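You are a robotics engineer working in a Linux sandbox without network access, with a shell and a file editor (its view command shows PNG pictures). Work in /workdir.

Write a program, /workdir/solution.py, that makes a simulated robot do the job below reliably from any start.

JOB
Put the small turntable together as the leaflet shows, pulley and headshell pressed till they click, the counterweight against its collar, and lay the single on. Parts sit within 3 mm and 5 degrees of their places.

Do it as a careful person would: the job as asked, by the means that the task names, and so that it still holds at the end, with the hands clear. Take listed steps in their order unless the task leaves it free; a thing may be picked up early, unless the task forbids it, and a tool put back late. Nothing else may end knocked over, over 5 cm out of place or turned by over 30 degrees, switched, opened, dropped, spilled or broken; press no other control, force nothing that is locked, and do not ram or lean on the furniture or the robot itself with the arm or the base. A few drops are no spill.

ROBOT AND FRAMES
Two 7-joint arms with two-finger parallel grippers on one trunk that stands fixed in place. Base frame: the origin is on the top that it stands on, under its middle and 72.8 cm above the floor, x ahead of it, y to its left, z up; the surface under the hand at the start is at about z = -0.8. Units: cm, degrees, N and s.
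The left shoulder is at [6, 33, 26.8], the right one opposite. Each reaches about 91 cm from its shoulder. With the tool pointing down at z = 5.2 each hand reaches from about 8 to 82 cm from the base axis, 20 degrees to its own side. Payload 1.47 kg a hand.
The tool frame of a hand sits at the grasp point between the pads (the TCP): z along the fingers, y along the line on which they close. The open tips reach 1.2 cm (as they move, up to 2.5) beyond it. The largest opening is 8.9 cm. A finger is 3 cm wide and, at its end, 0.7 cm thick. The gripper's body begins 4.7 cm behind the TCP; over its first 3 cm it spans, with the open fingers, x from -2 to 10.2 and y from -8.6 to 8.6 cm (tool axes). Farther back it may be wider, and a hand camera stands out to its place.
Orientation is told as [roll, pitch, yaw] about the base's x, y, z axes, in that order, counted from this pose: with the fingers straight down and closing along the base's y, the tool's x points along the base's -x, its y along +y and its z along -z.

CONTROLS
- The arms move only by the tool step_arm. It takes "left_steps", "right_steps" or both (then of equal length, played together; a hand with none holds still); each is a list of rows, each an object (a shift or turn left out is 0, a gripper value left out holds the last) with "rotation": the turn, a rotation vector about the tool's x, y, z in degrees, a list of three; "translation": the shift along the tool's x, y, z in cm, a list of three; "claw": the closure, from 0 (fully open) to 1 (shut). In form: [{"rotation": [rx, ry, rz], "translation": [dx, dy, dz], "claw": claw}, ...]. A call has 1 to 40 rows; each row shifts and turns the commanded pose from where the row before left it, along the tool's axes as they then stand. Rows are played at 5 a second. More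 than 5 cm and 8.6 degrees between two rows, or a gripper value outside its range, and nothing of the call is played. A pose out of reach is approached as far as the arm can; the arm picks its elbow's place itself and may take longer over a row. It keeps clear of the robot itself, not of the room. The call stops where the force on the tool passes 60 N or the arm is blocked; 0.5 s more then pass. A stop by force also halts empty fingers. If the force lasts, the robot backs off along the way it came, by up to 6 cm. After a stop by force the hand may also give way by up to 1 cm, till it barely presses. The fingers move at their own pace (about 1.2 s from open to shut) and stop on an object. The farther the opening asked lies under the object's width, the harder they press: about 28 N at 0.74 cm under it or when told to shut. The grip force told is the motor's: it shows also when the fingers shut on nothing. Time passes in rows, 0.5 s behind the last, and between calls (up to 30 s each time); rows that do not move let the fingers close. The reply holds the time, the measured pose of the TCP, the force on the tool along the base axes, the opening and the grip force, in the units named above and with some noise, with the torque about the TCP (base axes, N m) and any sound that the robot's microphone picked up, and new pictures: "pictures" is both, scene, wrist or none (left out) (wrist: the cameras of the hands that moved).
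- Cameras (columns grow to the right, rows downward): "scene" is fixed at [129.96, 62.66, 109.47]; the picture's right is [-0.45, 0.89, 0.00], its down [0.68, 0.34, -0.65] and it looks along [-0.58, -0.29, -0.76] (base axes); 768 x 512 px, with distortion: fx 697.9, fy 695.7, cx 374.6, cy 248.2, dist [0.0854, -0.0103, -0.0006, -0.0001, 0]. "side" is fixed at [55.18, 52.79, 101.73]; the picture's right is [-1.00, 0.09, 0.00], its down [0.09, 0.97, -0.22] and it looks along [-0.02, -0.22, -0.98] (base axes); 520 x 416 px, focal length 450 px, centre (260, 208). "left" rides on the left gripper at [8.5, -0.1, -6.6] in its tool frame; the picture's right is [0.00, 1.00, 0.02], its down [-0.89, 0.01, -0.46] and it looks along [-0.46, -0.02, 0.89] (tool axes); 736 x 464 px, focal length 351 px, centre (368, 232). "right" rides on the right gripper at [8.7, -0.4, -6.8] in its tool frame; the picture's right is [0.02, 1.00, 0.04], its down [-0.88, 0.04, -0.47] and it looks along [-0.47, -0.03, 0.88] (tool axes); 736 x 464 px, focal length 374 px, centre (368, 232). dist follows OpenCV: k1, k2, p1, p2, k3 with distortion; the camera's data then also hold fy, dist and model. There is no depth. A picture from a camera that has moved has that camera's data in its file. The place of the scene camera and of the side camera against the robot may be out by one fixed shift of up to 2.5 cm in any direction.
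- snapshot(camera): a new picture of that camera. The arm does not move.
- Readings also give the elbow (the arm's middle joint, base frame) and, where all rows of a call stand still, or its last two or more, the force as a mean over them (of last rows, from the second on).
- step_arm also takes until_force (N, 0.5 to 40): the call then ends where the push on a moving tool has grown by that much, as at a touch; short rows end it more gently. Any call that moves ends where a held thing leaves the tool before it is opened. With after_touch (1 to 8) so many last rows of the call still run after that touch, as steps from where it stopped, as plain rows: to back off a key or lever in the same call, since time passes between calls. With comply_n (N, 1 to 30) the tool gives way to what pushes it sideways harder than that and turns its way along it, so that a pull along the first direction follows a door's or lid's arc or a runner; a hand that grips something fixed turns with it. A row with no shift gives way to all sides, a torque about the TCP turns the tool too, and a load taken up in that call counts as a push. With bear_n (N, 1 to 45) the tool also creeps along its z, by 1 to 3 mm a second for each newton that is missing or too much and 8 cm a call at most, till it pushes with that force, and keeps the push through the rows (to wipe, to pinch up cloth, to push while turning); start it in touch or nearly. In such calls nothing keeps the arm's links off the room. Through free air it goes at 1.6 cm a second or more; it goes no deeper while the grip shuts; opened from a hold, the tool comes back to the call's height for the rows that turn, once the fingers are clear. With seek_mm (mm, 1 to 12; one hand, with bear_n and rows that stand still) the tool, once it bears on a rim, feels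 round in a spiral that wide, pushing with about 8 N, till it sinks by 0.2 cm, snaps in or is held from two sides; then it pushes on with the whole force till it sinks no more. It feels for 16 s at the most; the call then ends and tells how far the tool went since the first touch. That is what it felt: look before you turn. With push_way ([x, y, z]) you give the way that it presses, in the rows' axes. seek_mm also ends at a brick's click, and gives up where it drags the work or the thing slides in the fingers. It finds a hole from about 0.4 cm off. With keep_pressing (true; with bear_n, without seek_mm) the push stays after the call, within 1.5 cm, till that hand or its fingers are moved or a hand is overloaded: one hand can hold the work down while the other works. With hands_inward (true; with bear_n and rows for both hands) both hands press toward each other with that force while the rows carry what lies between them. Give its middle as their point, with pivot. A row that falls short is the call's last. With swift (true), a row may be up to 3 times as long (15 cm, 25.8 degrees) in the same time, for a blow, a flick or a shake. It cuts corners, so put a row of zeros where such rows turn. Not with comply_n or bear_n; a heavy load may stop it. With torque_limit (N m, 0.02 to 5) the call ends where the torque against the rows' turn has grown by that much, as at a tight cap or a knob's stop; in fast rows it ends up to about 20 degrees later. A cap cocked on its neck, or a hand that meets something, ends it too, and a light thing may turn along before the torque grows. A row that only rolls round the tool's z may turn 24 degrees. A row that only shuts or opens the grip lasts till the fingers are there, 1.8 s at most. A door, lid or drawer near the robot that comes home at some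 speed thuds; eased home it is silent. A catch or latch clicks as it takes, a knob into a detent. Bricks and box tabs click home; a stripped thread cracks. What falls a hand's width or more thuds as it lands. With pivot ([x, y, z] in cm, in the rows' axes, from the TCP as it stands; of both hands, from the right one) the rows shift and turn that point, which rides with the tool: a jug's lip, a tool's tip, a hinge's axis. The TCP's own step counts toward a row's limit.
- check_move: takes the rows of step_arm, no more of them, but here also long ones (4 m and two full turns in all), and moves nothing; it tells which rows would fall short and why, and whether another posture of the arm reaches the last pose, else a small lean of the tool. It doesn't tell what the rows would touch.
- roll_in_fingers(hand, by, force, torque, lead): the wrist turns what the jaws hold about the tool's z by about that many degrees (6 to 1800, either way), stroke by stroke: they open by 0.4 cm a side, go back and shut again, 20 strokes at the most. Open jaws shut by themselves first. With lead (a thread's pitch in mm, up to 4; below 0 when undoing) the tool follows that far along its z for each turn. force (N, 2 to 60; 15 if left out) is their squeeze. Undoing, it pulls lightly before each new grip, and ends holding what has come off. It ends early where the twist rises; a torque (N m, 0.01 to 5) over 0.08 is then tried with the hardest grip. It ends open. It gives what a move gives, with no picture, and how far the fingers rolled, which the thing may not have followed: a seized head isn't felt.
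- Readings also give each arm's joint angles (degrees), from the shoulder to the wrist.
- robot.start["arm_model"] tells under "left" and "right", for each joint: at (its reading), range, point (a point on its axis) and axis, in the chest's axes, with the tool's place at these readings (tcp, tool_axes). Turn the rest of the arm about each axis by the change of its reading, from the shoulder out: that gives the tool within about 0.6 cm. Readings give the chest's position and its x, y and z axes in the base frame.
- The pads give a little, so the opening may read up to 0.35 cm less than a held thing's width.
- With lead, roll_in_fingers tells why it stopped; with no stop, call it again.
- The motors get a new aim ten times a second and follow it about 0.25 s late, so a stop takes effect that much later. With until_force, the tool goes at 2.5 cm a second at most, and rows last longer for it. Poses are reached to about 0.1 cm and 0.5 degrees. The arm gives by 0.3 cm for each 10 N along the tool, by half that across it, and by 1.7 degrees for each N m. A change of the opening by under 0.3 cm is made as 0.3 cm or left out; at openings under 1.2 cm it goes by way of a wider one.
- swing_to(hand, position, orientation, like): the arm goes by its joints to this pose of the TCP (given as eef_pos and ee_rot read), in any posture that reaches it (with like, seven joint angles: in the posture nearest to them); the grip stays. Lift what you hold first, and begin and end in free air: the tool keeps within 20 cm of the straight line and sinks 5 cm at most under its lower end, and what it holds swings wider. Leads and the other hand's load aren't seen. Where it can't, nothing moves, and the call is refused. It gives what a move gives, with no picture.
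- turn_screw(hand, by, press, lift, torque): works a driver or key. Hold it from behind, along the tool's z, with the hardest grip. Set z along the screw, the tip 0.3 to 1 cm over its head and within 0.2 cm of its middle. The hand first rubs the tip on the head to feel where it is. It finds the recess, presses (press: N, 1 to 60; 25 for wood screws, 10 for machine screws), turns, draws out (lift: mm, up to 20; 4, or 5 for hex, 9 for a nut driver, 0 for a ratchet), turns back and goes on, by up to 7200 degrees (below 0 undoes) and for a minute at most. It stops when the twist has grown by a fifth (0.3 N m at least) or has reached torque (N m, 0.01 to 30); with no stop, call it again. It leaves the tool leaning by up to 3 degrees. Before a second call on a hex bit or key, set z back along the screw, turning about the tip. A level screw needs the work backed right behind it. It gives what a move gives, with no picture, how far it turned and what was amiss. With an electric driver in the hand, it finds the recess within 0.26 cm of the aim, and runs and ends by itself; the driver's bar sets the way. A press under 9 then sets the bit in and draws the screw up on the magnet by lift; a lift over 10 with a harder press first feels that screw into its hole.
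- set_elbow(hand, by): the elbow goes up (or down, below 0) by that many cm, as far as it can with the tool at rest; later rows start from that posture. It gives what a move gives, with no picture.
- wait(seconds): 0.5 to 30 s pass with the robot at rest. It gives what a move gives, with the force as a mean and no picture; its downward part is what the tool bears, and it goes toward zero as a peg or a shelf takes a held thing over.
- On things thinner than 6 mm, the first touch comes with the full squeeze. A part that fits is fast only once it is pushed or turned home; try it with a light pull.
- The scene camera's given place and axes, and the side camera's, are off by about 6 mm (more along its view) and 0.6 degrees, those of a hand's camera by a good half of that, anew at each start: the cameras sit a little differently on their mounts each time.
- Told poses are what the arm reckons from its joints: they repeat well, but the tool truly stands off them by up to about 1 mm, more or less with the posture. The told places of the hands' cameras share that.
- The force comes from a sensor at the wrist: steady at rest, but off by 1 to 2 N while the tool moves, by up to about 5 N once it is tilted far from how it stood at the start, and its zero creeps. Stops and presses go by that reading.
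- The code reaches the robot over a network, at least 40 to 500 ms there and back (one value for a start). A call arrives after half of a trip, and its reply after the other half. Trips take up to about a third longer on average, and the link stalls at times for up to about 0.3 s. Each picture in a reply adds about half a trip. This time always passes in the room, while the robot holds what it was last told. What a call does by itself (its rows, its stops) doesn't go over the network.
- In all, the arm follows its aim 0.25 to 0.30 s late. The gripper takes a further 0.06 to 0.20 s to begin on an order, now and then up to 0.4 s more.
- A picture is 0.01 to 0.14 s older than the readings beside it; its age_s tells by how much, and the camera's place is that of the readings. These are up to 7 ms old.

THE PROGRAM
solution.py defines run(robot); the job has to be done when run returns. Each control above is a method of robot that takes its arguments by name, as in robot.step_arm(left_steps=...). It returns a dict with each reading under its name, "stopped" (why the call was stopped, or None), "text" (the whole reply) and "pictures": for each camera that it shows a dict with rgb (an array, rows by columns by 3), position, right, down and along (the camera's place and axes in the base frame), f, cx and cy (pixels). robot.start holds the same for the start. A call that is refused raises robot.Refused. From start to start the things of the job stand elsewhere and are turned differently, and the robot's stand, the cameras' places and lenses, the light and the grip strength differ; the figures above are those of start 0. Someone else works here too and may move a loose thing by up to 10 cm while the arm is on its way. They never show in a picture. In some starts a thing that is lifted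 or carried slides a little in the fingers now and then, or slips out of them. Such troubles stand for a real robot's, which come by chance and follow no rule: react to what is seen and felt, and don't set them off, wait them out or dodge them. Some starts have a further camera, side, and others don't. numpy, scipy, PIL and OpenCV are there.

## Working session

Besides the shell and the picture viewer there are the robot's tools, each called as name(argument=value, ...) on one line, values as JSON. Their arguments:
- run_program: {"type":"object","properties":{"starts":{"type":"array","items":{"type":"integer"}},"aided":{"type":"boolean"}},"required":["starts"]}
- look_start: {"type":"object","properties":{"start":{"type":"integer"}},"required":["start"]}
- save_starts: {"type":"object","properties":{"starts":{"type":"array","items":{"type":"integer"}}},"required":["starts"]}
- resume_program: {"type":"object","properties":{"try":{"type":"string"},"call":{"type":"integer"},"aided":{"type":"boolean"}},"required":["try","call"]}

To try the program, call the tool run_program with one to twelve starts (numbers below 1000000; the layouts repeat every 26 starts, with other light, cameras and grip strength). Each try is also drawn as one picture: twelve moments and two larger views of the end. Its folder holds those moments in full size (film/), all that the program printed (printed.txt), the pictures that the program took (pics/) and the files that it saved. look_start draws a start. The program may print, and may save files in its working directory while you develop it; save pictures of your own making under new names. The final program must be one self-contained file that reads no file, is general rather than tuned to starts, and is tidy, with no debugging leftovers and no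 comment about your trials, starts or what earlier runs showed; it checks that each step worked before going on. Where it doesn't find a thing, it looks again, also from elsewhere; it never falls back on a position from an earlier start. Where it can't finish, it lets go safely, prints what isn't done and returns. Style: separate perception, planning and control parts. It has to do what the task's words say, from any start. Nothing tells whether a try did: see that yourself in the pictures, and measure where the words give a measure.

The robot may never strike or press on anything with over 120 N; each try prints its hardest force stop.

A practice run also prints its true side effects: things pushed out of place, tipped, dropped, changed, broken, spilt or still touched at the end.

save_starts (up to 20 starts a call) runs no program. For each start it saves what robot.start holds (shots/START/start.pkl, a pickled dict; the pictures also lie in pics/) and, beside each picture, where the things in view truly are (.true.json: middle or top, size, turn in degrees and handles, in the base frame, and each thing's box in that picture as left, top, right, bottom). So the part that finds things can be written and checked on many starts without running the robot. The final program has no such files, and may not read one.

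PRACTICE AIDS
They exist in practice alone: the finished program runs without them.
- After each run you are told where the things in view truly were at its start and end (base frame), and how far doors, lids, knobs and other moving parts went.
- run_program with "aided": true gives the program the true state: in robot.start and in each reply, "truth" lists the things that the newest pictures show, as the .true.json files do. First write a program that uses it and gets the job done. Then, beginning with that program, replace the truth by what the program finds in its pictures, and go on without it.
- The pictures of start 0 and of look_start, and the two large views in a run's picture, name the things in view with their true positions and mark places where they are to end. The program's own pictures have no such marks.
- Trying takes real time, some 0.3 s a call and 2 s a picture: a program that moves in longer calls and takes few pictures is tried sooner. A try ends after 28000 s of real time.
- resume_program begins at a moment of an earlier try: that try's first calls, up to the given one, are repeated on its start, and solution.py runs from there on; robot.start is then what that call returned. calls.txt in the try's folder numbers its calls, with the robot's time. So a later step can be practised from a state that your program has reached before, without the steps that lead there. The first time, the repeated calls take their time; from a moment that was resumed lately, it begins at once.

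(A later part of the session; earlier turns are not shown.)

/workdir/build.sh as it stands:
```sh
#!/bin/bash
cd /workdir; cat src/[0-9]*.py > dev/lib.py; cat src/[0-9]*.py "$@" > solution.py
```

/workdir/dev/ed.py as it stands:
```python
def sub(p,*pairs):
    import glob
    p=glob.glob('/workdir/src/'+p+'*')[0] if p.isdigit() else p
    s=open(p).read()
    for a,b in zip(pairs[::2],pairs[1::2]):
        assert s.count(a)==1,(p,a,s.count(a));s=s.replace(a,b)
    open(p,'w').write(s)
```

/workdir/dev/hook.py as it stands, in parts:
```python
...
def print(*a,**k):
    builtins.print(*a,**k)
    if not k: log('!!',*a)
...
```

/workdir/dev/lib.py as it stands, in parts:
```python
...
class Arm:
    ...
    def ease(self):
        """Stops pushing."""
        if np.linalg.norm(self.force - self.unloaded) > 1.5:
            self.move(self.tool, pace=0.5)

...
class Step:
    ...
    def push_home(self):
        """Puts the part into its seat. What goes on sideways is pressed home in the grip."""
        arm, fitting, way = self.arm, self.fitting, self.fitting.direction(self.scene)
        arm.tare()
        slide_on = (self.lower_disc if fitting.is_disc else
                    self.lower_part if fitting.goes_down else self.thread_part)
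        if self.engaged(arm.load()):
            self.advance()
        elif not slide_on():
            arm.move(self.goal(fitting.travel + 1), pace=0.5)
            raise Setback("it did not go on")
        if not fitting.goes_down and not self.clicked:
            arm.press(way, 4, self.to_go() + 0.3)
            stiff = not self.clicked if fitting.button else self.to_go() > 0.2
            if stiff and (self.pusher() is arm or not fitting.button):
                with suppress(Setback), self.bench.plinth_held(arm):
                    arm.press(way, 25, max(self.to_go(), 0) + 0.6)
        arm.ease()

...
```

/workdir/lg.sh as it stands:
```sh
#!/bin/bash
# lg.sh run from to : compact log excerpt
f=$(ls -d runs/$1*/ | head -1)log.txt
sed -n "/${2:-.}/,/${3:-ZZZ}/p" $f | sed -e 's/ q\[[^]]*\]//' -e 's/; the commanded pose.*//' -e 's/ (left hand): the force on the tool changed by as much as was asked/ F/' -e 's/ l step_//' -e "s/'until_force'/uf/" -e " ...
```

View /workdir/runs/035_start56/film.png

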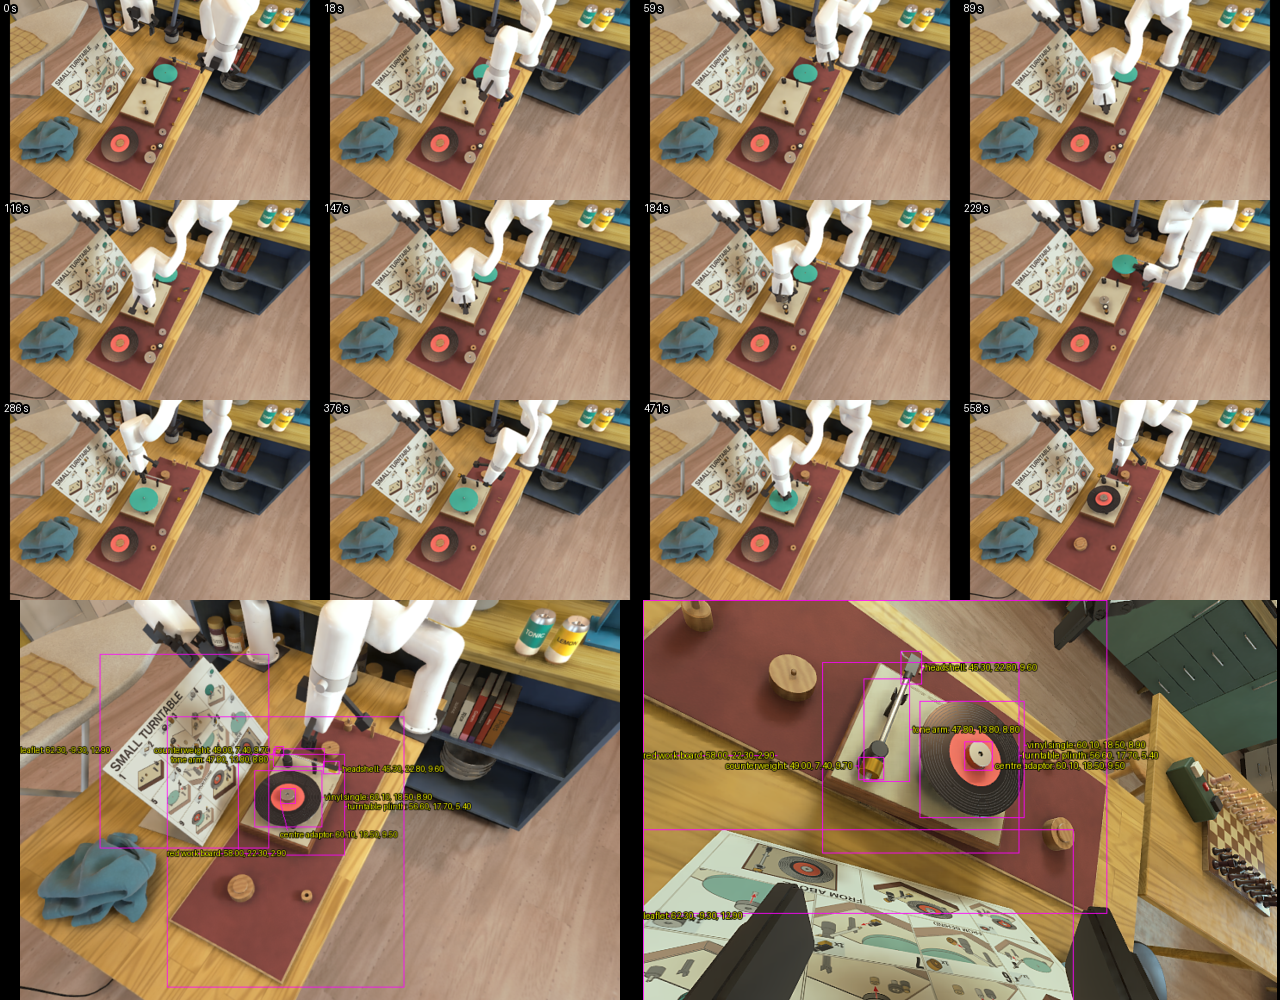

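```bash
cd /workdir && for d in runs/01[2-9]* runs/02* runs/03*; do [ -f $d/log.txt ] && awk -v d=$d '/attempt 0 tone/{on=1} /^-- /{st=$2" "$3} /^  #/{t=$1" "$2" "$3} on&&/~ (platter|hub|idler|pulley)/{print substr(d,6), st, t, $0}' $d/log.txt; done | cut -c1-150 | grep -v "^026\|^027\|^02[01]" | head -70
```

```text
013_start4 push_home counterweight #182 312.3 l   ~ idler [63.0, 21.4, 6.9] -> [62.9, 21.9, 6.9] 106.0 0
013_start4 push_home counterweight #182 312.3 l   ~ hub [60.1, 18.4, 7.3] -> [60.0, 18.9, 7.3] 161.0 0
013_start4 push_home counterweight #182 312.3 l   ~ platter [60.1, 18.4, 8.3] -> [60.1, 18.9, 8.3] 118.0 0
013_start4 push_home counterweight #182 312.3 l   ~ pulley [64.6, 23.1, 6.8] -> [64.6, 23.5, 6.8] 164.0 0
025_start28 push_home headshell #546 912.8 l   ~ platter [56.9, 19.0, 8.4] -> [56.9, 19.2, 8.2] 133.0 0
025_start28 push_home headshell #546 912.8 l   ~ pulley [60.8, 24.1, 7.0] -> [60.8, 24.2, 6.7] -86.0 0
025_start28 let_go single #663 snap right   ~ platter [56.8, 19.2, 8.3] -> [57.0, 19.0, 8.2] 133.0 2
033_start55 let_go single #272 snap right   ~ platter [60.7, 9.5, 8.1] -> [60.6, 9.2, 8.1] -8.0 3
033_start59 push_home headshell #251 426.5 l   ~ hub [59.9, 17.5, 6.8] -> [93.9, 91.2, -70.8] 56.0 138
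033_start59 push_home headshell #251 426.5 l   ~ platter [59.9, 17.5, 7.8] -> [54.9, 21.8, 6.0] -93.0 10
033_start60 push_home tone #165 295.1 l   ~ idler [63.7, 13.5, 6.9] -> [63.4, 13.5, 6.9] -30.0 0
033_start60 push_home tone #165 295.1 l   ~ hub [60.8, 10.6, 7.3] -> [60.4, 10.6, 7.3] -124.0 0
033_start60 push_home tone #165 295.1 l   ~ platter [60.8, 10.6, 8.3] -> [60.4, 10.7, 8.3] -97.0 0
033_start60 push_home tone #165 295.1 l   ~ pulley [65.3, 15.1, 6.8] -> [65.0, 15.1, 6.8] -175.0 0
035_start56 push_home headshell #241 406.4 r   ~ platter [60.1, 18.5, 8.3] -> [60.1, 18.5, 8.6] 120.0 1
035_start56 push_home headshell #242 407.6 r   ~ platter [60.1, 18.5, 8.6] -> [60.1, 18.4, 8.3] 120.0 0
```

```bash
cd /workdir && cat > solution.py <<'E'
def run(robot):
    f=open('log.txt','w')
    def show(tag,o):
        T={t['name']:t for t in o['truth']}
        print(tag,o['clock'],*['%s%s %s %s'%(k[:3],T[k]['centre'],T[k].get('yaw'),T[k].get('tilt')) for k in('platter hub','teal platter','idler wheel') if k in T],file=f,flush=True)
    for i in range(60): show('idle',robot.wait(seconds=0.5))
    show('shut',robot.step_arm(right_steps=[{'claw':1}]))
    for i in range(60): show('shut',robot.wait(seconds=0.5))
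E
```

```text
(no output)
```

resume_program(try="035_start56", call=239, aided=true)

```text
start 56: the program ran to its end; ended at 517 s after 121 calls; force stops 0; side effects: deck shell is still touched; picture: runs/036_start56/film.png
truly, at the start (base frame, cm): turntable plinth middle [56.7, 17.8, 5.4], turned -169.0 degrees; idler wheel middle [74.4, 38.0, 1.0], turned 31.0 degrees; platter hub middle [81.9, 37.3, 3.1], turned 143.0 degrees; teal platter middle [34.4, 15.8, 3.2], turned 117.0 degrees; tone arm middle [21.9, 19.2, 4.6], turned -173.0 degrees; counterweight middle [45.9, 32.3, 1.7], turned -173.0 degrees; centre adaptor middle [67.9, 35.2, 1.2], turned -29.0 degrees; vinyl single middle [84.1, 21.4, 3.1], turned 29.0 degrees; motor pulley middle [61.0, 37.3, 1.2], turned -143.0 degrees; headshell middle [37.5, 32.7, 1.6], turned 55.0 degrees; leaflet middle [62.3, -9.3, 12.9], turned -167.0 degrees; red work board middle [58.0, 22.4, 2.9], turned -173.0 degrees
truly, at the end (base frame, cm): turntable plinth middle [56.6, 17.7, 5.4], turned -169.0 degrees; idler wheel middle [63.0, 21.4, 6.9], turned 99.0 degrees; platter hub middle [60.1, 18.3, 7.3], turned 165.0 degrees; teal platter middle [60.1, 18.3, 8.3], turned 120.0 degrees; tone arm middle [47.8, 13.6, 8.8], turned -169.0 degrees; counterweight middle [49.0, 7.3, 9.7], turned -169.0 degrees; centre adaptor middle [67.9, 35.1, 1.2], turned -29.0 degrees; vinyl single middle [84.1, 21.3, 3.1], turned 29.0 degrees; motor pulley middle [64.5, 23.0, 6.8], turned -27.0 degrees; headshell middle [45.3, 22.8, 9.6], turned -170.0 degrees; red work board middle [58.0, 22.3, 2.9], turned -173.0 degrees; leaflet middle [62.3, -9.3, 12.9], turned -167.0 degrees
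```

```bash
cd /workdir && awk '{t=$2; $2=""; if($0!=p)print t,$0; p=$0}' runs/036*/log.txt | head -70
```

```text
386.4 idle  pla[60.1, 18.5, 7.3] 165.0 0 tea[60.1, 18.5, 8.3] 119.0 0 idl[62.9, 21.5, 6.9] 99.0 0
401.6 idle  pla[60.1, 18.4, 7.3] 165.0 0 tea[60.1, 18.4, 8.3] 120.0 0 idl[62.9, 21.5, 6.9] 99.0 0
402.7 idle  pla[60.1, 18.4, 7.3] 165.0 0 tea[60.1, 18.4, 8.3] 120.0 0 idl[62.9, 21.4, 6.9] 99.0 0
452.4 shut  pla[60.1, 18.4, 7.3] 165.0 0 tea[60.1, 18.4, 8.3] 120.0 0 idl[62.9, 21.4, 6.9] 99.0 0
474.1 shut  pla[60.1, 18.4, 7.3] 165.0 0 tea[60.1, 18.3, 8.3] 120.0 0 idl[62.9, 21.4, 6.9] 99.0 0
479.5 shut  pla[60.1, 18.3, 7.3] 165.0 0 tea[60.1, 18.3, 8.3] 120.0 0 idl[62.9, 21.4, 6.9] 99.0 0
503.3 shut  pla[60.1, 18.3, 7.3] 165.0 0 tea[60.1, 18.3, 8.3] 120.0 0 idl[63.0, 21.4, 6.9] 99.0 0
```

```bash
cd /workdir && cat > solution.py <<'E'
def run(robot):
    f=open('log.txt','w')
    def show(tag,o):
        T={t['name']:t for t in o['truth']}
        print(tag,o['clock'],*['%s%s %s %s'%(k[:3],T[k]['centre'],T[k].get('yaw'),T[k].get('tilt')) for k in('platter hub','teal platter','idler wheel','turntable plinth','tone arm') if k in T],file=f,flush=True)
    show('start',robot.start)
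    for i in range(8): show('idle',robot.wait(seconds=0.5))
E
```

```text
(no output)
```

resume_program(try="035_start56", call=241, aided=true)

```text
start 56: the program ran to its end; ended at 415 s after 8 calls; force stops 0; side effects: deck shell is still touched; picture: runs/037_start56/film.png
truly, at the start (base frame, cm): turntable plinth middle [56.7, 17.8, 5.4], turned -169.0 degrees; idler wheel middle [74.4, 38.0, 1.0], turned 31.0 degrees; platter hub middle [81.9, 37.3, 3.1], turned 143.0 degrees; teal platter middle [34.4, 15.8, 3.2], turned 117.0 degrees; tone arm middle [21.9, 19.2, 4.6], turned -173.0 degrees; counterweight middle [45.9, 32.3, 1.7], turned -173.0 degrees; centre adaptor middle [67.9, 35.2, 1.2], turned -29.0 degrees; vinyl single middle [84.1, 21.4, 3.1], turned 29.0 degrees; motor pulley middle [61.0, 37.3, 1.2], turned -143.0 degrees; headshell middle [37.5, 32.7, 1.6], turned 55.0 degrees; leaflet middle [62.3, -9.3, 12.9], turned -167.0 degrees; red work board middle [58.0, 22.4, 2.9], turned -173.0 degrees
truly, at the end (base frame, cm): turntable plinth middle [56.6, 17.8, 5.4], turned -169.0 degrees; teal platter middle [60.1, 18.4, 8.3], turned 120.0 degrees; tone arm middle [47.7, 13.7, 8.8], turned -169.0 degrees; counterweight middle [48.9, 7.4, 9.7], turned -169.0 degrees; centre adaptor middle [67.9, 35.1, 1.2], turned -29.0 degrees; vinyl single middle [84.1, 21.4, 3.1], turned 29.0 degrees; headshell middle [45.3, 22.9, 9.5], turned -170.0 degrees; red work board middle [58.0, 22.3, 2.9], turned -173.0 degrees; leaflet middle [62.3, -9.3, 12.9], turned -167.0 degrees
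```

```bash
cd /workdir && cat runs/037*/log.txt; W=170 ./lg.sh 033_start59 "^-- push_home heads" "#253" | tail -32
```

```text
start 406.4 pla[60.1, 18.4, 7.3] 165.0 0 tea[60.1, 18.5, 8.3] 120.0 0 tur[56.6, 17.8, 5.4] -169.0 0 ton[47.7, 13.8, 8.8] -169.0 90
idle 407.4 pla[60.1, 18.4, 7.3] 165.0 0 tea[60.1, 18.5, 8.3] 120.0 0 tur[56.6, 17.8, 5.4] -169.0 0 ton[47.7, 13.8, 8.8] -169.0 90
idle 408.5 pla[60.1, 18.4, 7.3] 162.0 0 tea[60.1, 18.4, 8.3] 120.0 0 tur[56.6, 17.8, 5.4] -169.0 0 ton[47.7, 13.8, 8.8] -169.0 90
idle 409.6 pla[60.1, 18.4, 7.3] 162.0 0 tea[60.1, 18.4, 8.3] 120.0 0 tur[56.6, 17.8, 5.4] -169.0 0 ton[47.7, 13.8, 8.8] -169.0 90
idle 410.7 pla[60.1, 18.4, 7.3] 162.0 0 tea[60.1, 18.4, 8.3] 120.0 0 tur[56.6, 17.8, 5.4] -169.0 0 ton[47.7, 13.8, 8.8] -169.0 90
idle 411.8 pla[60.1, 18.4, 7.3] 162.0 0 tea[60.1, 18.4, 8.3] 120.0 0 tur[56.6, 17.8, 5.4] -169.0 0 ton[47.7, 13.8, 8.8] -169.0 90
idle 412.9 pla[60.1, 18.4, 7.3] 162.0 0 tea[60.1, 18.4, 8.3] 120.0 0 tur[56.6, 17.8, 5.4] -169.0 0 ton[47.7, 13.7, 8.8] -169.0 90
idle 413.9 pla[60.1, 18.4, 7.3] 162.0 0 tea[60.1, 18.4, 8.3] 120.0 0 tur[56.6, 17.8, 5.4] -169.0 0 ton[47.7, 13.7, 8.8] -169.0 90
idle 415.0 pla[60.1, 18.4, 7.3] 162.0 0 tea[60.1, 18.4, 8.3] 120.0 0 tur[56.6, 17.8, 5.4] -169.0 0 ton[47.7, 13.7, 8.8] -169.0 90
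to_go: 1.09 
  ~ headshell [46.5, 26.2, 9.1] -> [46.5, 25.3, 9.0] 178.0 90
  #228 369.3 15 {uf: 4} p[47.18,24.5,11.02] r[0.6,15.3,87.6] F[0.4,1.7,0.8] w1.61 stopped in row 15 F
to_go: 0.11 
  #229 370.3 1  p[47.21,24.49,11.02] r[0.6,15.2,87.6] F[-0.5,2.8,0.9] w1.61 
  #230 371.4 1  p[47.2,24.48,11.03] r[0.6,15.2,87.7] F[0.3,3.5,0.7] w1.61 
  #231 372.9 1  p[47.19,24.47,11.05] r[0.5,15.1,87.7] F[0.3,5.8,0.7] w1.61 
  #232 391.9 r step_ 1  p[49.24,-7.66,35.28] r[40.5,39.7,-39.9] F[0.6,0.1,-2.4] w0.0 
  #233 397.3 r step_ 20  p[55.47,7.99,13.21] r[-14.2,-3.7,-149.7] F[-0.2,-0.1,-0.2] w0.0 
  #234 398.7 r step_ 3  p[55.48,8.0,13.22] r[-14.2,-3.7,-149.7] F[-0.1,-0.1,-0.2] w0.0 
  #235 403.6 r step_ 22 {uf: 4} p[54.31,9.23,6.7] r[-14.2,-3.7,-149.6] F[-0.5,-0.2,0.7] w0.0 stopped in row 21 (right hand): the force on the tool changed by as much as w
  #236 404.6 r step_ 1  p[54.35,9.26,6.7] r[-14.2,-3.6,-149.7] F[-2.1,-1.7,4.5] w0.0 
  #237 405.6 r step_ 1  p[54.35,9.26,6.69] r[-14.2,-3.4,-149.7] F[-3.0,-2.9,7.3] w0.0 
  #238 406.6 r step_ 1  p[54.34,9.25,6.68] r[-14.3,-3.0,-149.6] F[-1.9,-1.1,9.8] w0.0 
  #239 407.6 r step_ 1  p[54.34,9.25,6.68] r[-14.3,-2.9,-149.6] F[-4.3,-3.0,14.4] w0.0 
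  #240 408.6 r step_ 1  p[54.32,9.24,6.66] r[-14.4,-2.4,-149.6] F[-3.6,-2.1,18.0] w0.0 
  #241 409.6 r step_ 1  p[54.32,9.23,6.66] r[-14.4,-2.2,-149.6] F[-3.3,-2.4,20.0] w0.0 
  #242 410.6 r step_ 1  p[54.31,9.22,6.65] r[-14.4,-1.9,-149.6] F[-3.8,-3.0,23.9] w0.0 
  #243 411.5 r step_ 1  p[54.33,9.22,6.66] r[-14.4,-1.7,-149.6] F[-4.5,-3.6,27.8] w0.0 
  #244 412.5 r step_ 1  p[54.32,9.21,6.65] r[-14.4,-1.3,-149.6] F[-2.4,-2.3,28.9] w0.0 
  #245 413.5 r step_ 1  p[54.31,9.2,6.64] r[-14.5,-1.0,-149.6] F[-3.3,-2.3,32.3] w0.0 
  #246 415.0 r step_ 1  p[54.3,9.19,6.63] r[-14.5,-0.7,-149.6] F[-4.0,-2.8,36.7] w0.0 
to_go: 0.08 
  #247 415.9 1  p[47.17,24.4,11.12] r[0.5,15.0,87.8] F[0.4,3.1,0.3] w1.61 
  #248 416.9 1  p[47.16,24.4,11.13] r[0.5,15.0,87.8] F[0.2,3.1,0.3] w1.61 
  #249 417.9 1  p[47.19,24.4,11.08] r[0.5,14.9,87.8] F[-0.5,5.3,0.7] w1.61 
  #250 418.9 1  p[47.16,24.39,11.13] r[0.5,14.9,87.9] F[0.1,5.6,0.6] w1.61 
  #251 426.5 1  p[47.18,24.36,11.16] r[0.5,14.8,88.0] F[-0.1,7.3,0.6] w1.61 
  ~ hub [59.9, 17.5, 6.8] -> [93.9, 91.2, -70.8] 56.0 138
  ~ platter [59.9, 17.5, 7.8] -> [54.9, 21.8, 6.0] -93.0 10
  #252 457.2 1  p[47.16,24.3,11.15] r[0.4,14.8,88.1] F[0.2,8.0,0.9] w1.61 heard: thud, thud
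  #253 458.7 1  p[47.17,24.29,11.14] r[0.4,14.8,88.1] F[0.1,9.7,1.3] w1.61 
```

```bash
cd /workdir && cat > solution.py <<'E'
def run(robot):
    f=open('log.txt','w')
    def show(tag,o):
        T={t['name']:t for t in o['truth']}
        print(tag,o['clock'],*['%s%s %s %s'%(k[:3],T[k]['centre'][2],T[k].get('yaw'),T[k].get('tilt')) for k in('platter hub','teal platter','idler wheel') if k in T],file=f,flush=True)
        return o
    robot.snapshot(camera='right')
    for i in range(100): o=show('both',robot.wait(seconds=3))
    print(o['left_contact_force'],o['right_contact_force'],file=f)
    robot.step_arm(left_steps=[{'claw':.6}])
    for i in range(100): show('hold',robot.wait(seconds=3))
    robot.step_arm(right_steps=[{'translation':[0,0,-1]}]*6)
    for i in range(200): show('free',robot.wait(seconds=3))
E
```

```text
(no output)
```

resume_program(try="035_start56", call=257, aided=true)

```text
start 56: the program ran to its end; ended at 1861 s after 403 calls; force stops 0; side effects: the hand isn't clear of deck arm; picture: runs/038_start56/film.png
truly, at the start (base frame, cm): turntable plinth middle [56.7, 17.8, 5.4], turned -169.0 degrees; idler wheel middle [74.4, 38.0, 1.0], turned 31.0 degrees; platter hub middle [81.9, 37.3, 3.1], turned 143.0 degrees; teal platter middle [34.4, 15.8, 3.2], turned 117.0 degrees; tone arm middle [21.9, 19.2, 4.6], turned -173.0 degrees; counterweight middle [45.9, 32.3, 1.7], turned -173.0 degrees; centre adaptor middle [67.9, 35.2, 1.2], turned -29.0 degrees; vinyl single middle [84.1, 21.4, 3.1], turned 29.0 degrees; motor pulley middle [61.0, 37.3, 1.2], turned -143.0 degrees; headshell middle [37.5, 32.7, 1.6], turned 55.0 degrees; leaflet middle [62.3, -9.3, 12.9], turned -167.0 degrees; red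 work board middle [58.0, 22.4, 2.9], turned -173.0 degrees
truly, at the end (base frame, cm): turntable plinth middle [56.7, 17.6, 5.4], turned -169.0 degrees; platter hub middle [60.1, 18.3, 7.3], turned 163.0 degrees; teal platter middle [60.1, 18.3, 8.3], turned 120.0 degrees; tone arm middle [47.8, 13.6, 8.8], turned -169.0 degrees; counterweight middle [49.1, 7.3, 9.7], turned -169.0 degrees; centre adaptor middle [67.9, 35.1, 1.2], turned -29.0 degrees; vinyl single middle [84.1, 21.3, 3.1], turned 29.0 degrees; headshell middle [45.3, 22.8, 9.4], turned -169.0 degrees; red work board middle [58.0, 22.3, 2.9], turned -173.0 degrees; leaflet middle [62.3, -9.3, 12.9], turned -167.0 degrees
```

```bash
cd /workdir; awk '{t=$2; $2=""; if($0!=p)print t,$0; p=$0}' runs/038*/log.txt | head -70
```

```text
427.5 both  pla7.3 162.0 0 tea8.3 120.0 0
560.2 both  pla7.3 163.0 0 tea8.3 120.0 0
3.3, [0.0,  -0.3] [0.8, -3.2, 34.1]
787.3 hold  pla7.3 163.0 0 tea8.3 120.0 0
1147.5 free  pla7.3 163.0 0 tea8.3 120.0 0
```

```bash
cd /workdir && python3 - <<'E'
exec(open('dev/ed.py').read())
sub('80','''not fitting.button):
                with suppress''','''not fitting.button):
                arm.ease()
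                with suppress''')
E
./build.sh dev/dbg.py dev/hook.py; python3 -c "import solution"
```

```text
(no output)
```

run_program(starts=[78,79,80,81,83,84,85,86,87,88,89,90], aided=true)

```text
start 78: the program ran to its end; ended at 698 s after 369 calls; force stops 0; side effects: none; picture: runs/039_start78/film.png
truly, at the start (base frame, cm): turntable plinth middle [60.4, 20.5, 5.0], turned 3.0 degrees; idler wheel middle [59.6, 36.1, 0.6], turned -173.0 degrees; platter hub middle [82.8, 33.8, 2.7], turned -99.0 degrees; teal platter middle [34.2, 18.0, 2.8], turned 49.0 degrees; tone arm middle [22.1, 22.6, 4.2], turned -179.0 degrees; counterweight middle [47.2, 33.3, 1.3], turned 180.0 degrees; centre adaptor middle [68.8, 37.9, 0.6], turned 60.0 degrees; vinyl single middle [84.2, 18.9, 2.7], turned 180.0 degrees; motor pulley middle [62.5, 34.9, 0.8], turned 59.0 degrees; headshell middle [37.0, 32.6, 1.2], turned 72.0 degrees; leaflet middle [60.3, -10.4, 12.5], turned 178.0 degrees; red work board middle [58.3, 22.3, 2.5], turned -179.0 degrees
truly, at the end (base frame, cm): turntable plinth middle [60.4, 20.5, 5.0], turned 3.0 degrees; idler wheel middle [53.6, 17.7, 6.5], turned -136.0 degrees; platter hub middle [56.9, 20.3, 6.9], turned -53.0 degrees; teal platter middle [56.9, 20.3, 7.9], turned 34.0 degrees; tone arm middle [69.7, 23.2, 8.4], turned 3.0 degrees; counterweight middle [69.4, 29.6, 9.3], turned 4.0 degrees; centre adaptor middle [56.9, 20.3, 9.1], turned 93.0 degrees; vinyl single middle [56.9, 20.4, 8.5], turned 139.0 degrees; headshell middle [71.0, 14.0, 9.2], turned 3.0 degrees; red work board middle [58.3, 22.3, 2.5], turned -179.0 degrees; leaflet middle [60.3, -10.4, 12.5], turned 178.0 degrees
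headshell: it is not where it was
single: it does not sit
The turntable is put together.

start 79: the program ran to its end; ended at 697 s after 387 calls; force stops 0; side effects: none; picture: runs/039_start79/film.png
truly, at the start (base frame, cm): turntable plinth middle [54.4, 13.3, 5.2], turned -170.0 degrees; idler wheel middle [26.5, 29.2, 0.8], turned 129.0 degrees; platter hub middle [78.4, 32.4, 2.9], turned 0.0 degrees; teal platter middle [30.1, 14.4, 3.0], turned 53.0 degrees; tone arm middle [18.1, 19.2, 4.4], turned 180.0 degrees; counterweight middle [43.5, 29.3, 1.5], turned 180.0 degrees; centre adaptor middle [56.2, 29.6, 1.0], turned 62.0 degrees; vinyl single middle [80.1, 14.1, 2.9], turned 169.0 degrees; motor pulley middle [47.6, 31.4, 1.0], turned -2.0 degrees; headshell middle [33.1, 28.2, 1.4], turned 24.0 degrees; leaflet middle [50.4, -13.3, 12.7], turned 171.0 degrees; red work board middle [54.3, 18.0, 2.7], turned 180.0 degrees
truly, at the end (base frame, cm): turntable plinth middle [54.4, 13.3, 5.2], turned -170.0 degrees; idler wheel middle [60.7, 16.9, 6.7], turned -169.0 degrees; platter hub middle [57.8, 13.9, 7.1], turned 22.0 degrees; teal platter middle [57.8, 13.9, 8.1], turned 103.0 degrees; tone arm middle [45.4, 9.4, 8.6], turned -169.0 degrees; counterweight middle [46.6, 3.1, 9.5], turned -169.0 degrees; centre adaptor middle [57.8, 13.9, 9.3], turned 43.0 degrees; vinyl single middle [57.9, 14.0, 8.7], turned 114.0 degrees; motor pulley middle [62.3, 18.5, 6.6], turned 42.0 degrees; headshell middle [43.0, 18.4, 9.4], turned -169.0 degrees; red work board middle [54.3, 18.0, 2.7], turned 180.0 degrees; leaflet middle [50.4, -13.3, 12.7], turned 171.0 degrees
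tone arm: it slipped out of the fingers
The turntable is put together.

start 80: the program ran to its end; ended at 621 s after 320 calls; force stops 0; side effects: none; picture: runs/039_start80/film.png
truly, at the start (base frame, cm): turntable plinth middle [53.5, 18.2, 5.3], turned -163.0 degrees; idler wheel middle [55.8, 37.2, 0.9], turned 162.0 degrees; platter hub middle [79.5, 38.2, 3.0], turned 153.0 degrees; teal platter middle [29.2, 18.1, 3.1], turned 101.0 degrees; tone arm middle [17.0, 22.3, 4.5], turned -177.0 degrees; counterweight middle [41.7, 33.7, 1.6], turned -177.0 degrees; centre adaptor middle [71.5, 39.6, 0.8], turned 79.0 degrees; vinyl single middle [79.1, 20.5, 3.0], turned 15.0 degrees; motor pulley middle [47.7, 36.2, 1.1], turned -124.0 degrees; headshell middle [31.2, 31.7, 1.5], turned -88.0 degrees; leaflet middle [53.8, -4.3, 12.8], turned -178.0 degrees; red work board middle [53.2, 23.1, 2.8], turned -177.0 degrees
truly, at the end (base frame, cm): turntable plinth middle [53.5, 18.2, 5.3], turned -163.0 degrees; idler wheel middle [59.4, 22.5, 6.8], turned -149.0 degrees; platter hub middle [56.8, 19.2, 7.2], turned -174.0 degrees; teal platter middle [56.9, 19.2, 8.2], turned 156.0 degrees; tone arm middle [45.1, 13.3, 8.7], turned -163.0 degrees; counterweight middle [46.9, 7.2, 9.6], turned 17.0 degrees; centre adaptor middle [56.8, 19.2, 9.4], turned -22.0 degrees; vinyl single middle [56.9, 19.3, 8.8], turned -49.0 degrees; motor pulley middle [60.8, 24.3, 6.7], turned -78.0 degrees; headshell middle [41.7, 22.0, 9.5], turned -163.0 degrees; red work board middle [53.2, 23.1, 2.8], turned -177.0 degrees; leaflet middle [53.8, -4.3, 12.8], turned -178.0 degrees
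The turntable is put together.

start 81: the program ran to its end; ended at 519 s after 316 calls; force stops 0; side effects: none; picture: runs/039_start81/film.png
truly, at the start (base frame, cm): turntable plinth middle [57.2, 10.0, 5.2], turned 170.0 degrees; idler wheel middle [49.7, 33.8, -0.1], turned 36.0 degrees; platter hub middle [79.2, 25.9, 2.9], turned 179.0 degrees; teal platter middle [34.3, 11.8, 3.0], turned 12.0 degrees; tone arm middle [22.4, 16.8, 4.3], turned 179.0 degrees; counterweight middle [47.8, 26.5, 1.4], turned 179.0 degrees; centre adaptor middle [69.7, 25.0, 1.0], turned -62.0 degrees; vinyl single middle [84.3, 10.8, 2.8], turned -4.0 degrees; motor pulley middle [53.3, 26.0, 1.0], turned -41.0 degrees; headshell middle [39.0, 25.3, 1.3], turned -142.0 degrees; leaflet middle [57.3, -15.3, 12.6], turned 175.0 degrees; red work board middle [58.5, 15.1, 2.6], turned 179.0 degrees
truly, at the end (base frame, cm): turntable plinth middle [57.2, 10.0, 5.2], turned 170.0 degrees; idler wheel middle [64.5, 11.2, 6.7], turned -8.0 degrees; platter hub middle [60.7, 9.4, 7.1], turned -157.0 degrees; teal platter middle [60.7, 9.4, 8.1], turned -6.0 degrees; tone arm middle [47.5, 9.5, 8.5], turned 169.0 degrees; counterweight middle [46.3, 3.2, 9.4], turned 169.0 degrees; centre adaptor middle [60.7, 9.4, 9.3], turned -77.0 degrees; vinyl single middle [60.7, 9.5, 8.6], turned -58.0 degrees; motor pulley middle [66.5, 12.1, 6.6], turned -20.0 degrees; headshell middle [48.5, 18.8, 9.3], turned 169.0 degrees; red work board middle [58.6, 15.1, 2.6], turned 179.0 degrees; leaflet middle [57.3, -15.3, 12.6], turned 175.0 degrees
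The turntable is put together.

start 83: the program ran to its end; ended at 533 s after 310 calls; force stops 0; side effects: none; picture: runs/039_start83/film.png
truly, at the start (base frame, cm): turntable plinth middle [58.5, 12.6, 5.4], turned 172.0 degrees; idler wheel middle [60.6, 29.6, 1.0], turned 97.0 degrees; platter hub middle [83.4, 32.2, 3.1], turned 179.0 degrees; teal platter middle [35.5, 12.8, 3.2], turned 128.0 degrees; tone arm middle [23.3, 17.1, 4.6], turned -178.0 degrees; counterweight middle [48.2, 28.3, 1.7], turned -178.0 degrees; centre adaptor middle [69.2, 29.0, 1.2], turned 153.0 degrees; vinyl single middle [85.5, 14.7, 3.1], turned 2.0 degrees; motor pulley middle [57.4, 28.1, 1.2], turned -134.0 degrees; headshell middle [39.1, 30.3, 1.6], turned 84.0 degrees; leaflet middle [62.4, -15.7, 12.9], turned -172.0 degrees; red work board middle [59.5, 17.5, 2.9], turned -178.0 degrees
truly, at the end (base frame, cm): turntable plinth middle [58.4, 12.6, 5.4], turned 172.0 degrees; idler wheel middle [65.6, 13.9, 6.9], turned 119.0 degrees; platter hub middle [61.9, 12.1, 7.3], turned -155.0 degrees; teal platter middle [61.9, 12.1, 8.3], turned 116.0 degrees; tone arm middle [48.7, 11.8, 8.8], turned 172.0 degrees; counterweight middle [47.8, 5.5, 9.7], turned 172.0 degrees; centre adaptor middle [61.9, 12.1, 9.5], turned 135.0 degrees; vinyl single middle [61.9, 12.2, 8.9], turned -57.0 degrees; motor pulley middle [67.6, 15.0, 6.8], turned -134.0 degrees; headshell middle [49.4, 21.1, 9.6], turned 172.0 degrees; red work board middle [59.6, 17.5, 2.9], turned -178.0 degrees; leaflet middle [62.4, -15.7, 12.9], turned -172.0 degrees
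The turntable is put together.

start 84: the simulator could not run this start; take another

start 85: the program ran to its end; ended at 680 s after 355 calls; force stops 0; side effects: none; picture: runs/039_start85/film.png
truly, at the start (base frame, cm): turntable plinth middle [56.4, 17.7, 4.9], turned 178.0 degrees; idler wheel middle [57.1, 37.0, 0.2], turned 80.0 degrees; platter hub middle [64.0, 31.5, 2.6], turned -123.0 degrees; teal platter middle [33.6, 18.0, 2.7], turned -138.0 degrees; tone arm middle [21.7, 23.0, 4.1], turned 179.0 degrees; counterweight middle [47.1, 32.8, 1.2], turned 179.0 degrees; centre adaptor middle [85.4, 37.3, 0.3], turned -103.0 degrees; vinyl single middle [83.6, 17.4, 2.6], turned 14.0 degrees; motor pulley middle [50.3, 31.9, 0.7], turned 150.0 degrees; headshell middle [38.1, 31.4, 1.1], turned 115.0 degrees; leaflet middle [44.0, -9.8, 12.4], turned -176.0 degrees; red work board middle [57.9, 21.5, 2.4], turned 179.0 degrees
truly, at the end (base frame, cm): turntable plinth middle [56.5, 16.9, 4.9], turned 179.0 degrees; idler wheel middle [63.4, 19.2, 6.4], turned 35.0 degrees; platter hub middle [60.0, 16.8, 6.8], turned -175.0 degrees; teal platter middle [60.0, 16.9, 7.8], turned -144.0 degrees; tone arm middle [47.0, 14.8, 8.3], turned 179.0 degrees; counterweight middle [46.8, 8.4, 9.2], turned 179.0 degrees; centre adaptor middle [85.5, 38.3, -0.2], turned -104.0 degrees; vinyl single middle [83.8, 17.0, 2.6], turned 15.0 degrees; motor pulley middle [65.3, 20.4, 6.3], turned -175.0 degrees; headshell middle [46.5, 24.2, 9.1], turned 179.0 degrees; leaflet middle [44.0, -9.8, 12.4], turned -176.0 degrees; red work board middle [58.0, 20.7, 2.4], turned -180.0 degrees
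truly, parts that move: white player clock key slides from 0 (shut) to 3 (open) mm: -0 at the start, -0 to -0 on the way, -0 at the end
adaptor: it is not where it was
adaptor: there is no way to grasp it
adaptor: there is no way to grasp it
adaptor: there is no way to grasp it
adaptor: there is no way to grasp it
adaptor: there is no way to grasp it
adaptor: there is no way to grasp it
adaptor: there is no way to grasp it
adaptor: there is no way to grasp it
Not fitted: adaptor, single.

start 86: the program ran to its end; ended at 559 s after 343 calls; force stops 0; side effects: none; picture: runs/039_start86/film.png
truly, at the start (base frame, cm): turntable plinth middle [57.3, 9.9, 5.4], turned -170.0 degrees; idler wheel middle [33.1, 24.1, 1.0], turned -85.0 degrees; platter hub middle [78.0, 25.5, 3.1], turned 168.0 degrees; teal platter middle [34.2, 11.4, 3.2], turned -95.0 degrees; tone arm middle [22.7, 17.3, 4.5], turned 175.0 degrees; counterweight middle [48.0, 27.3, 1.6], turned 103.0 degrees; centre adaptor middle [55.3, 25.5, 1.2], turned -75.0 degrees; vinyl single middle [84.0, 6.7, 3.0], turned 1.0 degrees; motor pulley middle [53.5, 31.4, 0.3], turned 143.0 degrees; headshell middle [39.0, 27.1, 1.5], turned 143.0 degrees; leaflet middle [56.1, -18.8, 12.8], turned 176.0 degrees; red work board middle [58.6, 12.9, 2.8], turned 175.0 degrees
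truly, at the end (base frame, cm): turntable plinth middle [57.3, 9.4, 5.4], turned -171.0 degrees; idler wheel middle [63.8, 12.9, 6.9], turned -34.0 degrees; platter hub middle [60.8, 10.0, 7.3], turned -127.0 degrees; teal platter middle [60.8, 10.0, 8.3], turned -99.0 degrees; tone arm middle [48.3, 5.7, 8.7], turned -171.0 degrees; counterweight middle [49.3, -0.7, 9.6], turned -172.0 degrees; centre adaptor middle [60.8, 10.0, 9.5], turned -92.0 degrees; vinyl single middle [60.8, 10.1, 8.8], turned -50.0 degrees; motor pulley middle [65.4, 14.5, 6.8], turned -169.0 degrees; headshell middle [46.2, 14.7, 9.5], turned -171.0 degrees; red work board middle [58.7, 12.4, 2.8], turned 174.0 degrees; leaflet middle [56.1, -18.8, 12.8], turned 176.0 degrees
The turntable is put together.

start 87: the program ran to its end; ended at 669 s after 279 calls; force stops 0; side effects: none; picture: runs/039_start87/film.png
truly, at the start (base frame, cm): turntable plinth middle [53.8, 11.4, 5.3], turned 176.0 degrees; idler wheel middle [49.0, 33.3, 0.5], turned 0.0 degrees; platter hub middle [84.7, 25.9, 3.0], turned 90.0 degrees; teal platter middle [31.0, 15.2, 3.1], turned -76.0 degrees; tone arm middle [19.4, 20.9, 4.5], turned 176.0 degrees; counterweight middle [45.4, 29.1, 1.6], turned 176.0 degrees; centre adaptor middle [68.3, 32.1, 0.7], turned 49.0 degrees; vinyl single middle [80.9, 11.4, 3.0], turned -179.0 degrees; motor pulley middle [60.7, 33.0, 0.2], turned -160.0 degrees; headshell middle [37.5, 29.9, 1.5], turned -65.0 degrees; leaflet middle [41.6, -12.8, 12.8], turned 176.0 degrees; red work board middle [55.4, 17.1, 2.8], turned 176.0 degrees
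truly, at the end (base frame, cm): turntable plinth middle [53.4, 11.3, 5.3], turned 177.0 degrees; idler wheel middle [49.0, 33.3, 0.5], turned 0.0 degrees; platter hub middle [84.7, 25.9, 3.0], turned 90.0 degrees; teal platter middle [31.0, 15.2, 3.1], turned -76.0 degrees; tone arm middle [19.4, 20.9, 4.5], turned 176.0 degrees; counterweight middle [45.4, 29.1, 1.6], turned 176.0 degrees; centre adaptor middle [68.3, 32.2, 0.7], turned 50.0 degrees; vinyl single middle [80.9, 11.4, 3.0], turned -179.0 degrees; motor pulley middle [59.9, 25.6, 1.1], turned -119.0 degrees; headshell middle [37.5, 29.9, 1.5], turned -65.0 degrees; red work board middle [55.4, 17.1, 2.8], turned 176.0 degrees; leaflet middle [41.6, -12.8, 12.8], turned 176.0 degrees
pulley: it slipped out of the fingers
pulley: it did not go on
pulley: it did not go on
pulley: it did not go on
pulley: it did not go on
pulley: it did not go on
pulley: it did not go on
pulley: it did not go on
pulley: it did not go on
Not fitted: pulley, idler, hub, platter, tone arm, counterweight, headshell, adaptor, single.

start 88: the program ran to its end; ended at 580 s after 327 calls; force stops 0; side effects: none; picture: runs/039_start88/film.png
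truly, at the start (base frame, cm): turntable plinth middle [55.6, 16.9, 4.9], turned -166.0 degrees; idler wheel middle [73.8, 26.5, 0.5], turned -40.0 degrees; platter hub middle [82.1, 31.3, 2.6], turned -56.0 degrees; teal platter middle [32.7, 13.3, 2.7], turned -133.0 degrees; tone arm middle [20.3, 16.9, 4.1], turned -174.0 degrees; counterweight middle [44.4, 29.5, 1.2], turned -174.0 degrees; centre adaptor middle [69.8, 32.2, 0.7], turned 167.0 degrees; vinyl single middle [82.4, 18.1, 2.6], turned -8.0 degrees; motor pulley middle [50.0, 29.1, 0.7], turned -20.0 degrees; headshell middle [36.6, 28.0, 1.1], turned -154.0 degrees; leaflet middle [50.9, -13.9, 12.4], turned 176.0 degrees; red work board middle [56.4, 19.4, 2.4], turned -174.0 degrees
truly, at the end (base frame, cm): turntable plinth middle [55.5, 16.8, 4.9], turned -165.0 degrees; idler wheel middle [61.6, 20.9, 6.4], turned 31.0 degrees; platter hub middle [58.9, 17.7, 6.8], turned -43.0 degrees; teal platter middle [58.9, 17.7, 7.8], turned -126.0 degrees; tone arm middle [46.9, 12.3, 8.3], turned -166.0 degrees; counterweight middle [48.5, 6.1, 9.2], turned -166.0 degrees; centre adaptor middle [58.9, 17.7, 9.0], turned 163.0 degrees; vinyl single middle [59.0, 17.8, 8.4], turned -69.0 degrees; motor pulley middle [63.1, 22.6, 6.3], turned 93.0 degrees; headshell middle [43.9, 21.1, 9.1], turned -166.0 degrees; red work board middle [56.4, 19.4, 2.4], turned -174.0 degrees; leaflet middle [50.9, -13.9, 12.4], turned 176.0 degrees
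adaptor: it is not where it was
The turntable is put together.

start 89: the program ran to its end; ended at 499 s after 308 calls; force stops 0; side effects: none; picture: runs/039_start89/film.png
truly, at the start (base frame, cm): turntable plinth middle [54.2, 10.8, 5.5], turned 177.0 degrees; idler wheel middle [54.6, 33.7, 0.2], turned 145.0 degrees; platter hub middle [85.7, 26.4, 3.2], turned -175.0 degrees; teal platter middle [30.8, 13.2, 3.3], turned -76.0 degrees; tone arm middle [19.2, 19.0, 4.6], turned 175.0 degrees; counterweight middle [45.2, 27.1, 1.7], turned 175.0 degrees; centre adaptor middle [63.0, 26.1, 1.3], turned -25.0 degrees; vinyl single middle [80.6, 9.2, 3.1], turned 157.0 degrees; motor pulley middle [59.2, 25.9, 1.3], turned 37.0 degrees; headshell middle [36.2, 30.1, 1.6], turned -82.0 degrees; leaflet middle [43.8, -14.6, 12.9], turned 169.0 degrees; red work board middle [55.2, 15.1, 2.9], turned 175.0 degrees
truly, at the end (base frame, cm): turntable plinth middle [54.1, 10.7, 5.5], turned 178.0 degrees; idler wheel middle [61.1, 12.8, 7.0], turned 121.0 degrees; platter hub middle [57.6, 10.5, 7.4], turned -143.0 degrees; teal platter middle [57.7, 10.5, 8.4], turned -82.0 degrees; tone arm middle [44.6, 8.8, 8.8], turned 178.0 degrees; counterweight middle [44.3, 2.5, 9.7], turned 178.0 degrees; centre adaptor middle [57.7, 10.6, 9.6], turned -33.0 degrees; vinyl single middle [57.6, 10.5, 8.9], turned 106.0 degrees; motor pulley middle [63.1, 14.0, 6.9], turned 58.0 degrees; headshell middle [44.2, 18.2, 9.6], turned 178.0 degrees; red work board middle [55.2, 15.0, 2.9], turned 175.0 degrees; leaflet middle [43.8, -14.6, 12.9], turned 169.0 degrees
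truly, parts that move: white player clock key slides from 0 (shut) to 3 (open) mm: -0 at the start, -0 to -0 on the way, -0 at the end; clock reset key slides from 0 (shut) to 3 (open) mm: -0 at the start, -0 to -0 on the way, -0 at the end; black player clock key slides from 0 (shut) to 3 (open) mm: -0 at the start, -0 to -0 on the way, -0 at the end
The turntable is put together.

start 90: the program ran to its end; ended at 590 s after 316 calls; force stops 0; side effects: none; picture: runs/039_start90/film.png
truly, at the start (base frame, cm): turntable plinth middle [54.5, 24.0, 4.9], turned 172.0 degrees; idler wheel middle [61.2, 42.7, 0.5], turned -125.0 degrees; platter hub middle [81.9, 46.1, 2.6], turned -144.0 degrees; teal platter middle [32.0, 23.2, 2.7], turned -12.0 degrees; tone arm middle [19.6, 26.7, 4.1], turned -174.0 degrees; counterweight middle [43.7, 39.4, 1.2], turned -174.0 degrees; centre adaptor middle [72.5, 36.3, 0.7], turned -1.0 degrees; vinyl single middle [81.8, 28.1, 2.6], turned -3.0 degrees; motor pulley middle [46.5, 41.8, 0.7], turned -3.0 degrees; headshell middle [36.6, 36.4, 1.1], turned -138.0 degrees; leaflet middle [53.9, -1.0, 12.4], turned -168.0 degrees; red work board middle [55.7, 29.3, 2.4], turned -174.0 degrees
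truly, at the end (base frame, cm): turntable plinth middle [54.5, 23.9, 4.9], turned 172.0 degrees; idler wheel middle [61.7, 25.4, 6.4], turned -117.0 degrees; platter hub middle [58.0, 23.5, 6.8], turned -111.0 degrees; teal platter middle [58.0, 23.5, 7.8], turned -19.0 degrees; tone arm middle [44.8, 23.0, 8.3], turned 172.0 degrees; counterweight middle [43.9, 16.6, 9.2], turned 172.0 degrees; centre adaptor middle [58.0, 23.5, 9.0], turned 10.0 degrees; vinyl single middle [58.0, 23.6, 8.4], turned -64.0 degrees; motor pulley middle [63.7, 26.5, 6.3], turned -19.0 degrees; headshell middle [45.4, 32.3, 9.1], turned 172.0 degrees; red work board middle [55.7, 29.3, 2.4], turned -174.0 degrees; leaflet middle [53.9, -1.0, 12.4], turned -168.0 degrees
truly, parts that move: black player clock key slides from 0 (shut) to 3 (open) mm: -0 at the start, -0 to -0 on the way, -0 at the end; clock reset key slides from 0 (shut) to 3 (open) mm: -0 at the start, -0 to -0 on the way, -0 at the end
The turntable is put together.
```

```bash
cd /workdir; ls runs/039_start84; tail -8 runs/039_start84/log.txt | cut -c1-200; for s in 56 61 64; do echo; tail -3 runs/033_start$s/log.txt | cut -c1-200; grep "^-- \|^==== " runs/033_start$s/log.txt | tail -1; done; grep "^-- \|^==== " runs/039_start84/log.txt | tail -3; tail -3 runs/039_start84/calls.txt | cut -c1-200
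```

```text
  #262 427.1 l step_ 1  p[46.16,22.24,11.13] r[-0.1,1.1,100.6] F[0.4,3.3,-0.1] w1.56 q[17,0,-2,138,1,41,-66] 
  #263 428.1 l step_ 1  p[46.16,22.24,11.13] r[-0.1,1.1,100.6] F[0.4,3.3,-0.1] w1.56 q[17,0,-2,138,1,41,-66] 
  #264 429.1 l step_ 1  p[46.13,22.21,11.15] r[0.0,0.9,100.7] F[-0.2,5.2,0.0] w1.56 q[17,0,-2,138,1,41,-66] 
-- push_home headshell @250

  #186 350.1 l step_ 10 {'until_force': 7} p[45.46,28.64,3.46] r[-0.2,0.1,-94.4] F[0.4,-0.1,0.0] w3.6 q[9,8,-3,144,1,28,91] 
  #187 351.6 l step_ 1  p[45.45,28.64,3.47] r[0.3,0.2,-94.4] F[0.0,0.2,-0.2] w2.4 q[9,8,-3,144,0,27,92] 
  #188 353.1 l step_ 3  p[45.45,28.64,3.47] r[0.3,0.2,-94.4] F[-0.2,0.2,0.1] w2.4 q[9,8,-3,144,0,27,92] 
-- take counterweight @175

  #164 269.4 l step_ 29  p[27.64,10.34,32.35] r[-34.3,-1.8,-108.6] F[0.3,0.7,0.2] w3.96 q[11,-6,24,108,14,110,106] 
  #165 270.6 l swing 0  p[27.73,10.68,32.59] r[-34.6,-2.2,-108.6] F[0.1,0.0,0.0] w3.96 q[34,-6,2,108,12,110,107] 
  #166 273.9 l step_ 13  p[19.95,13.34,15.27] r[0.1,20.0,-84.3] F[0.2,0.0,1.0] w3.96 q[39,-26,22,152,1,71,153] 
-- take tone arm @162ls: cannot access 'runs/039_start84': No such file or directory
tail: cannot open 'runs/039_start84/log.txt' for reading: No such file or directory
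grep: runs/039_start84/log.txt: No such file or directory
tail: cannot open 'runs/039_start84/calls.txt' for reading: No such file or directory
```

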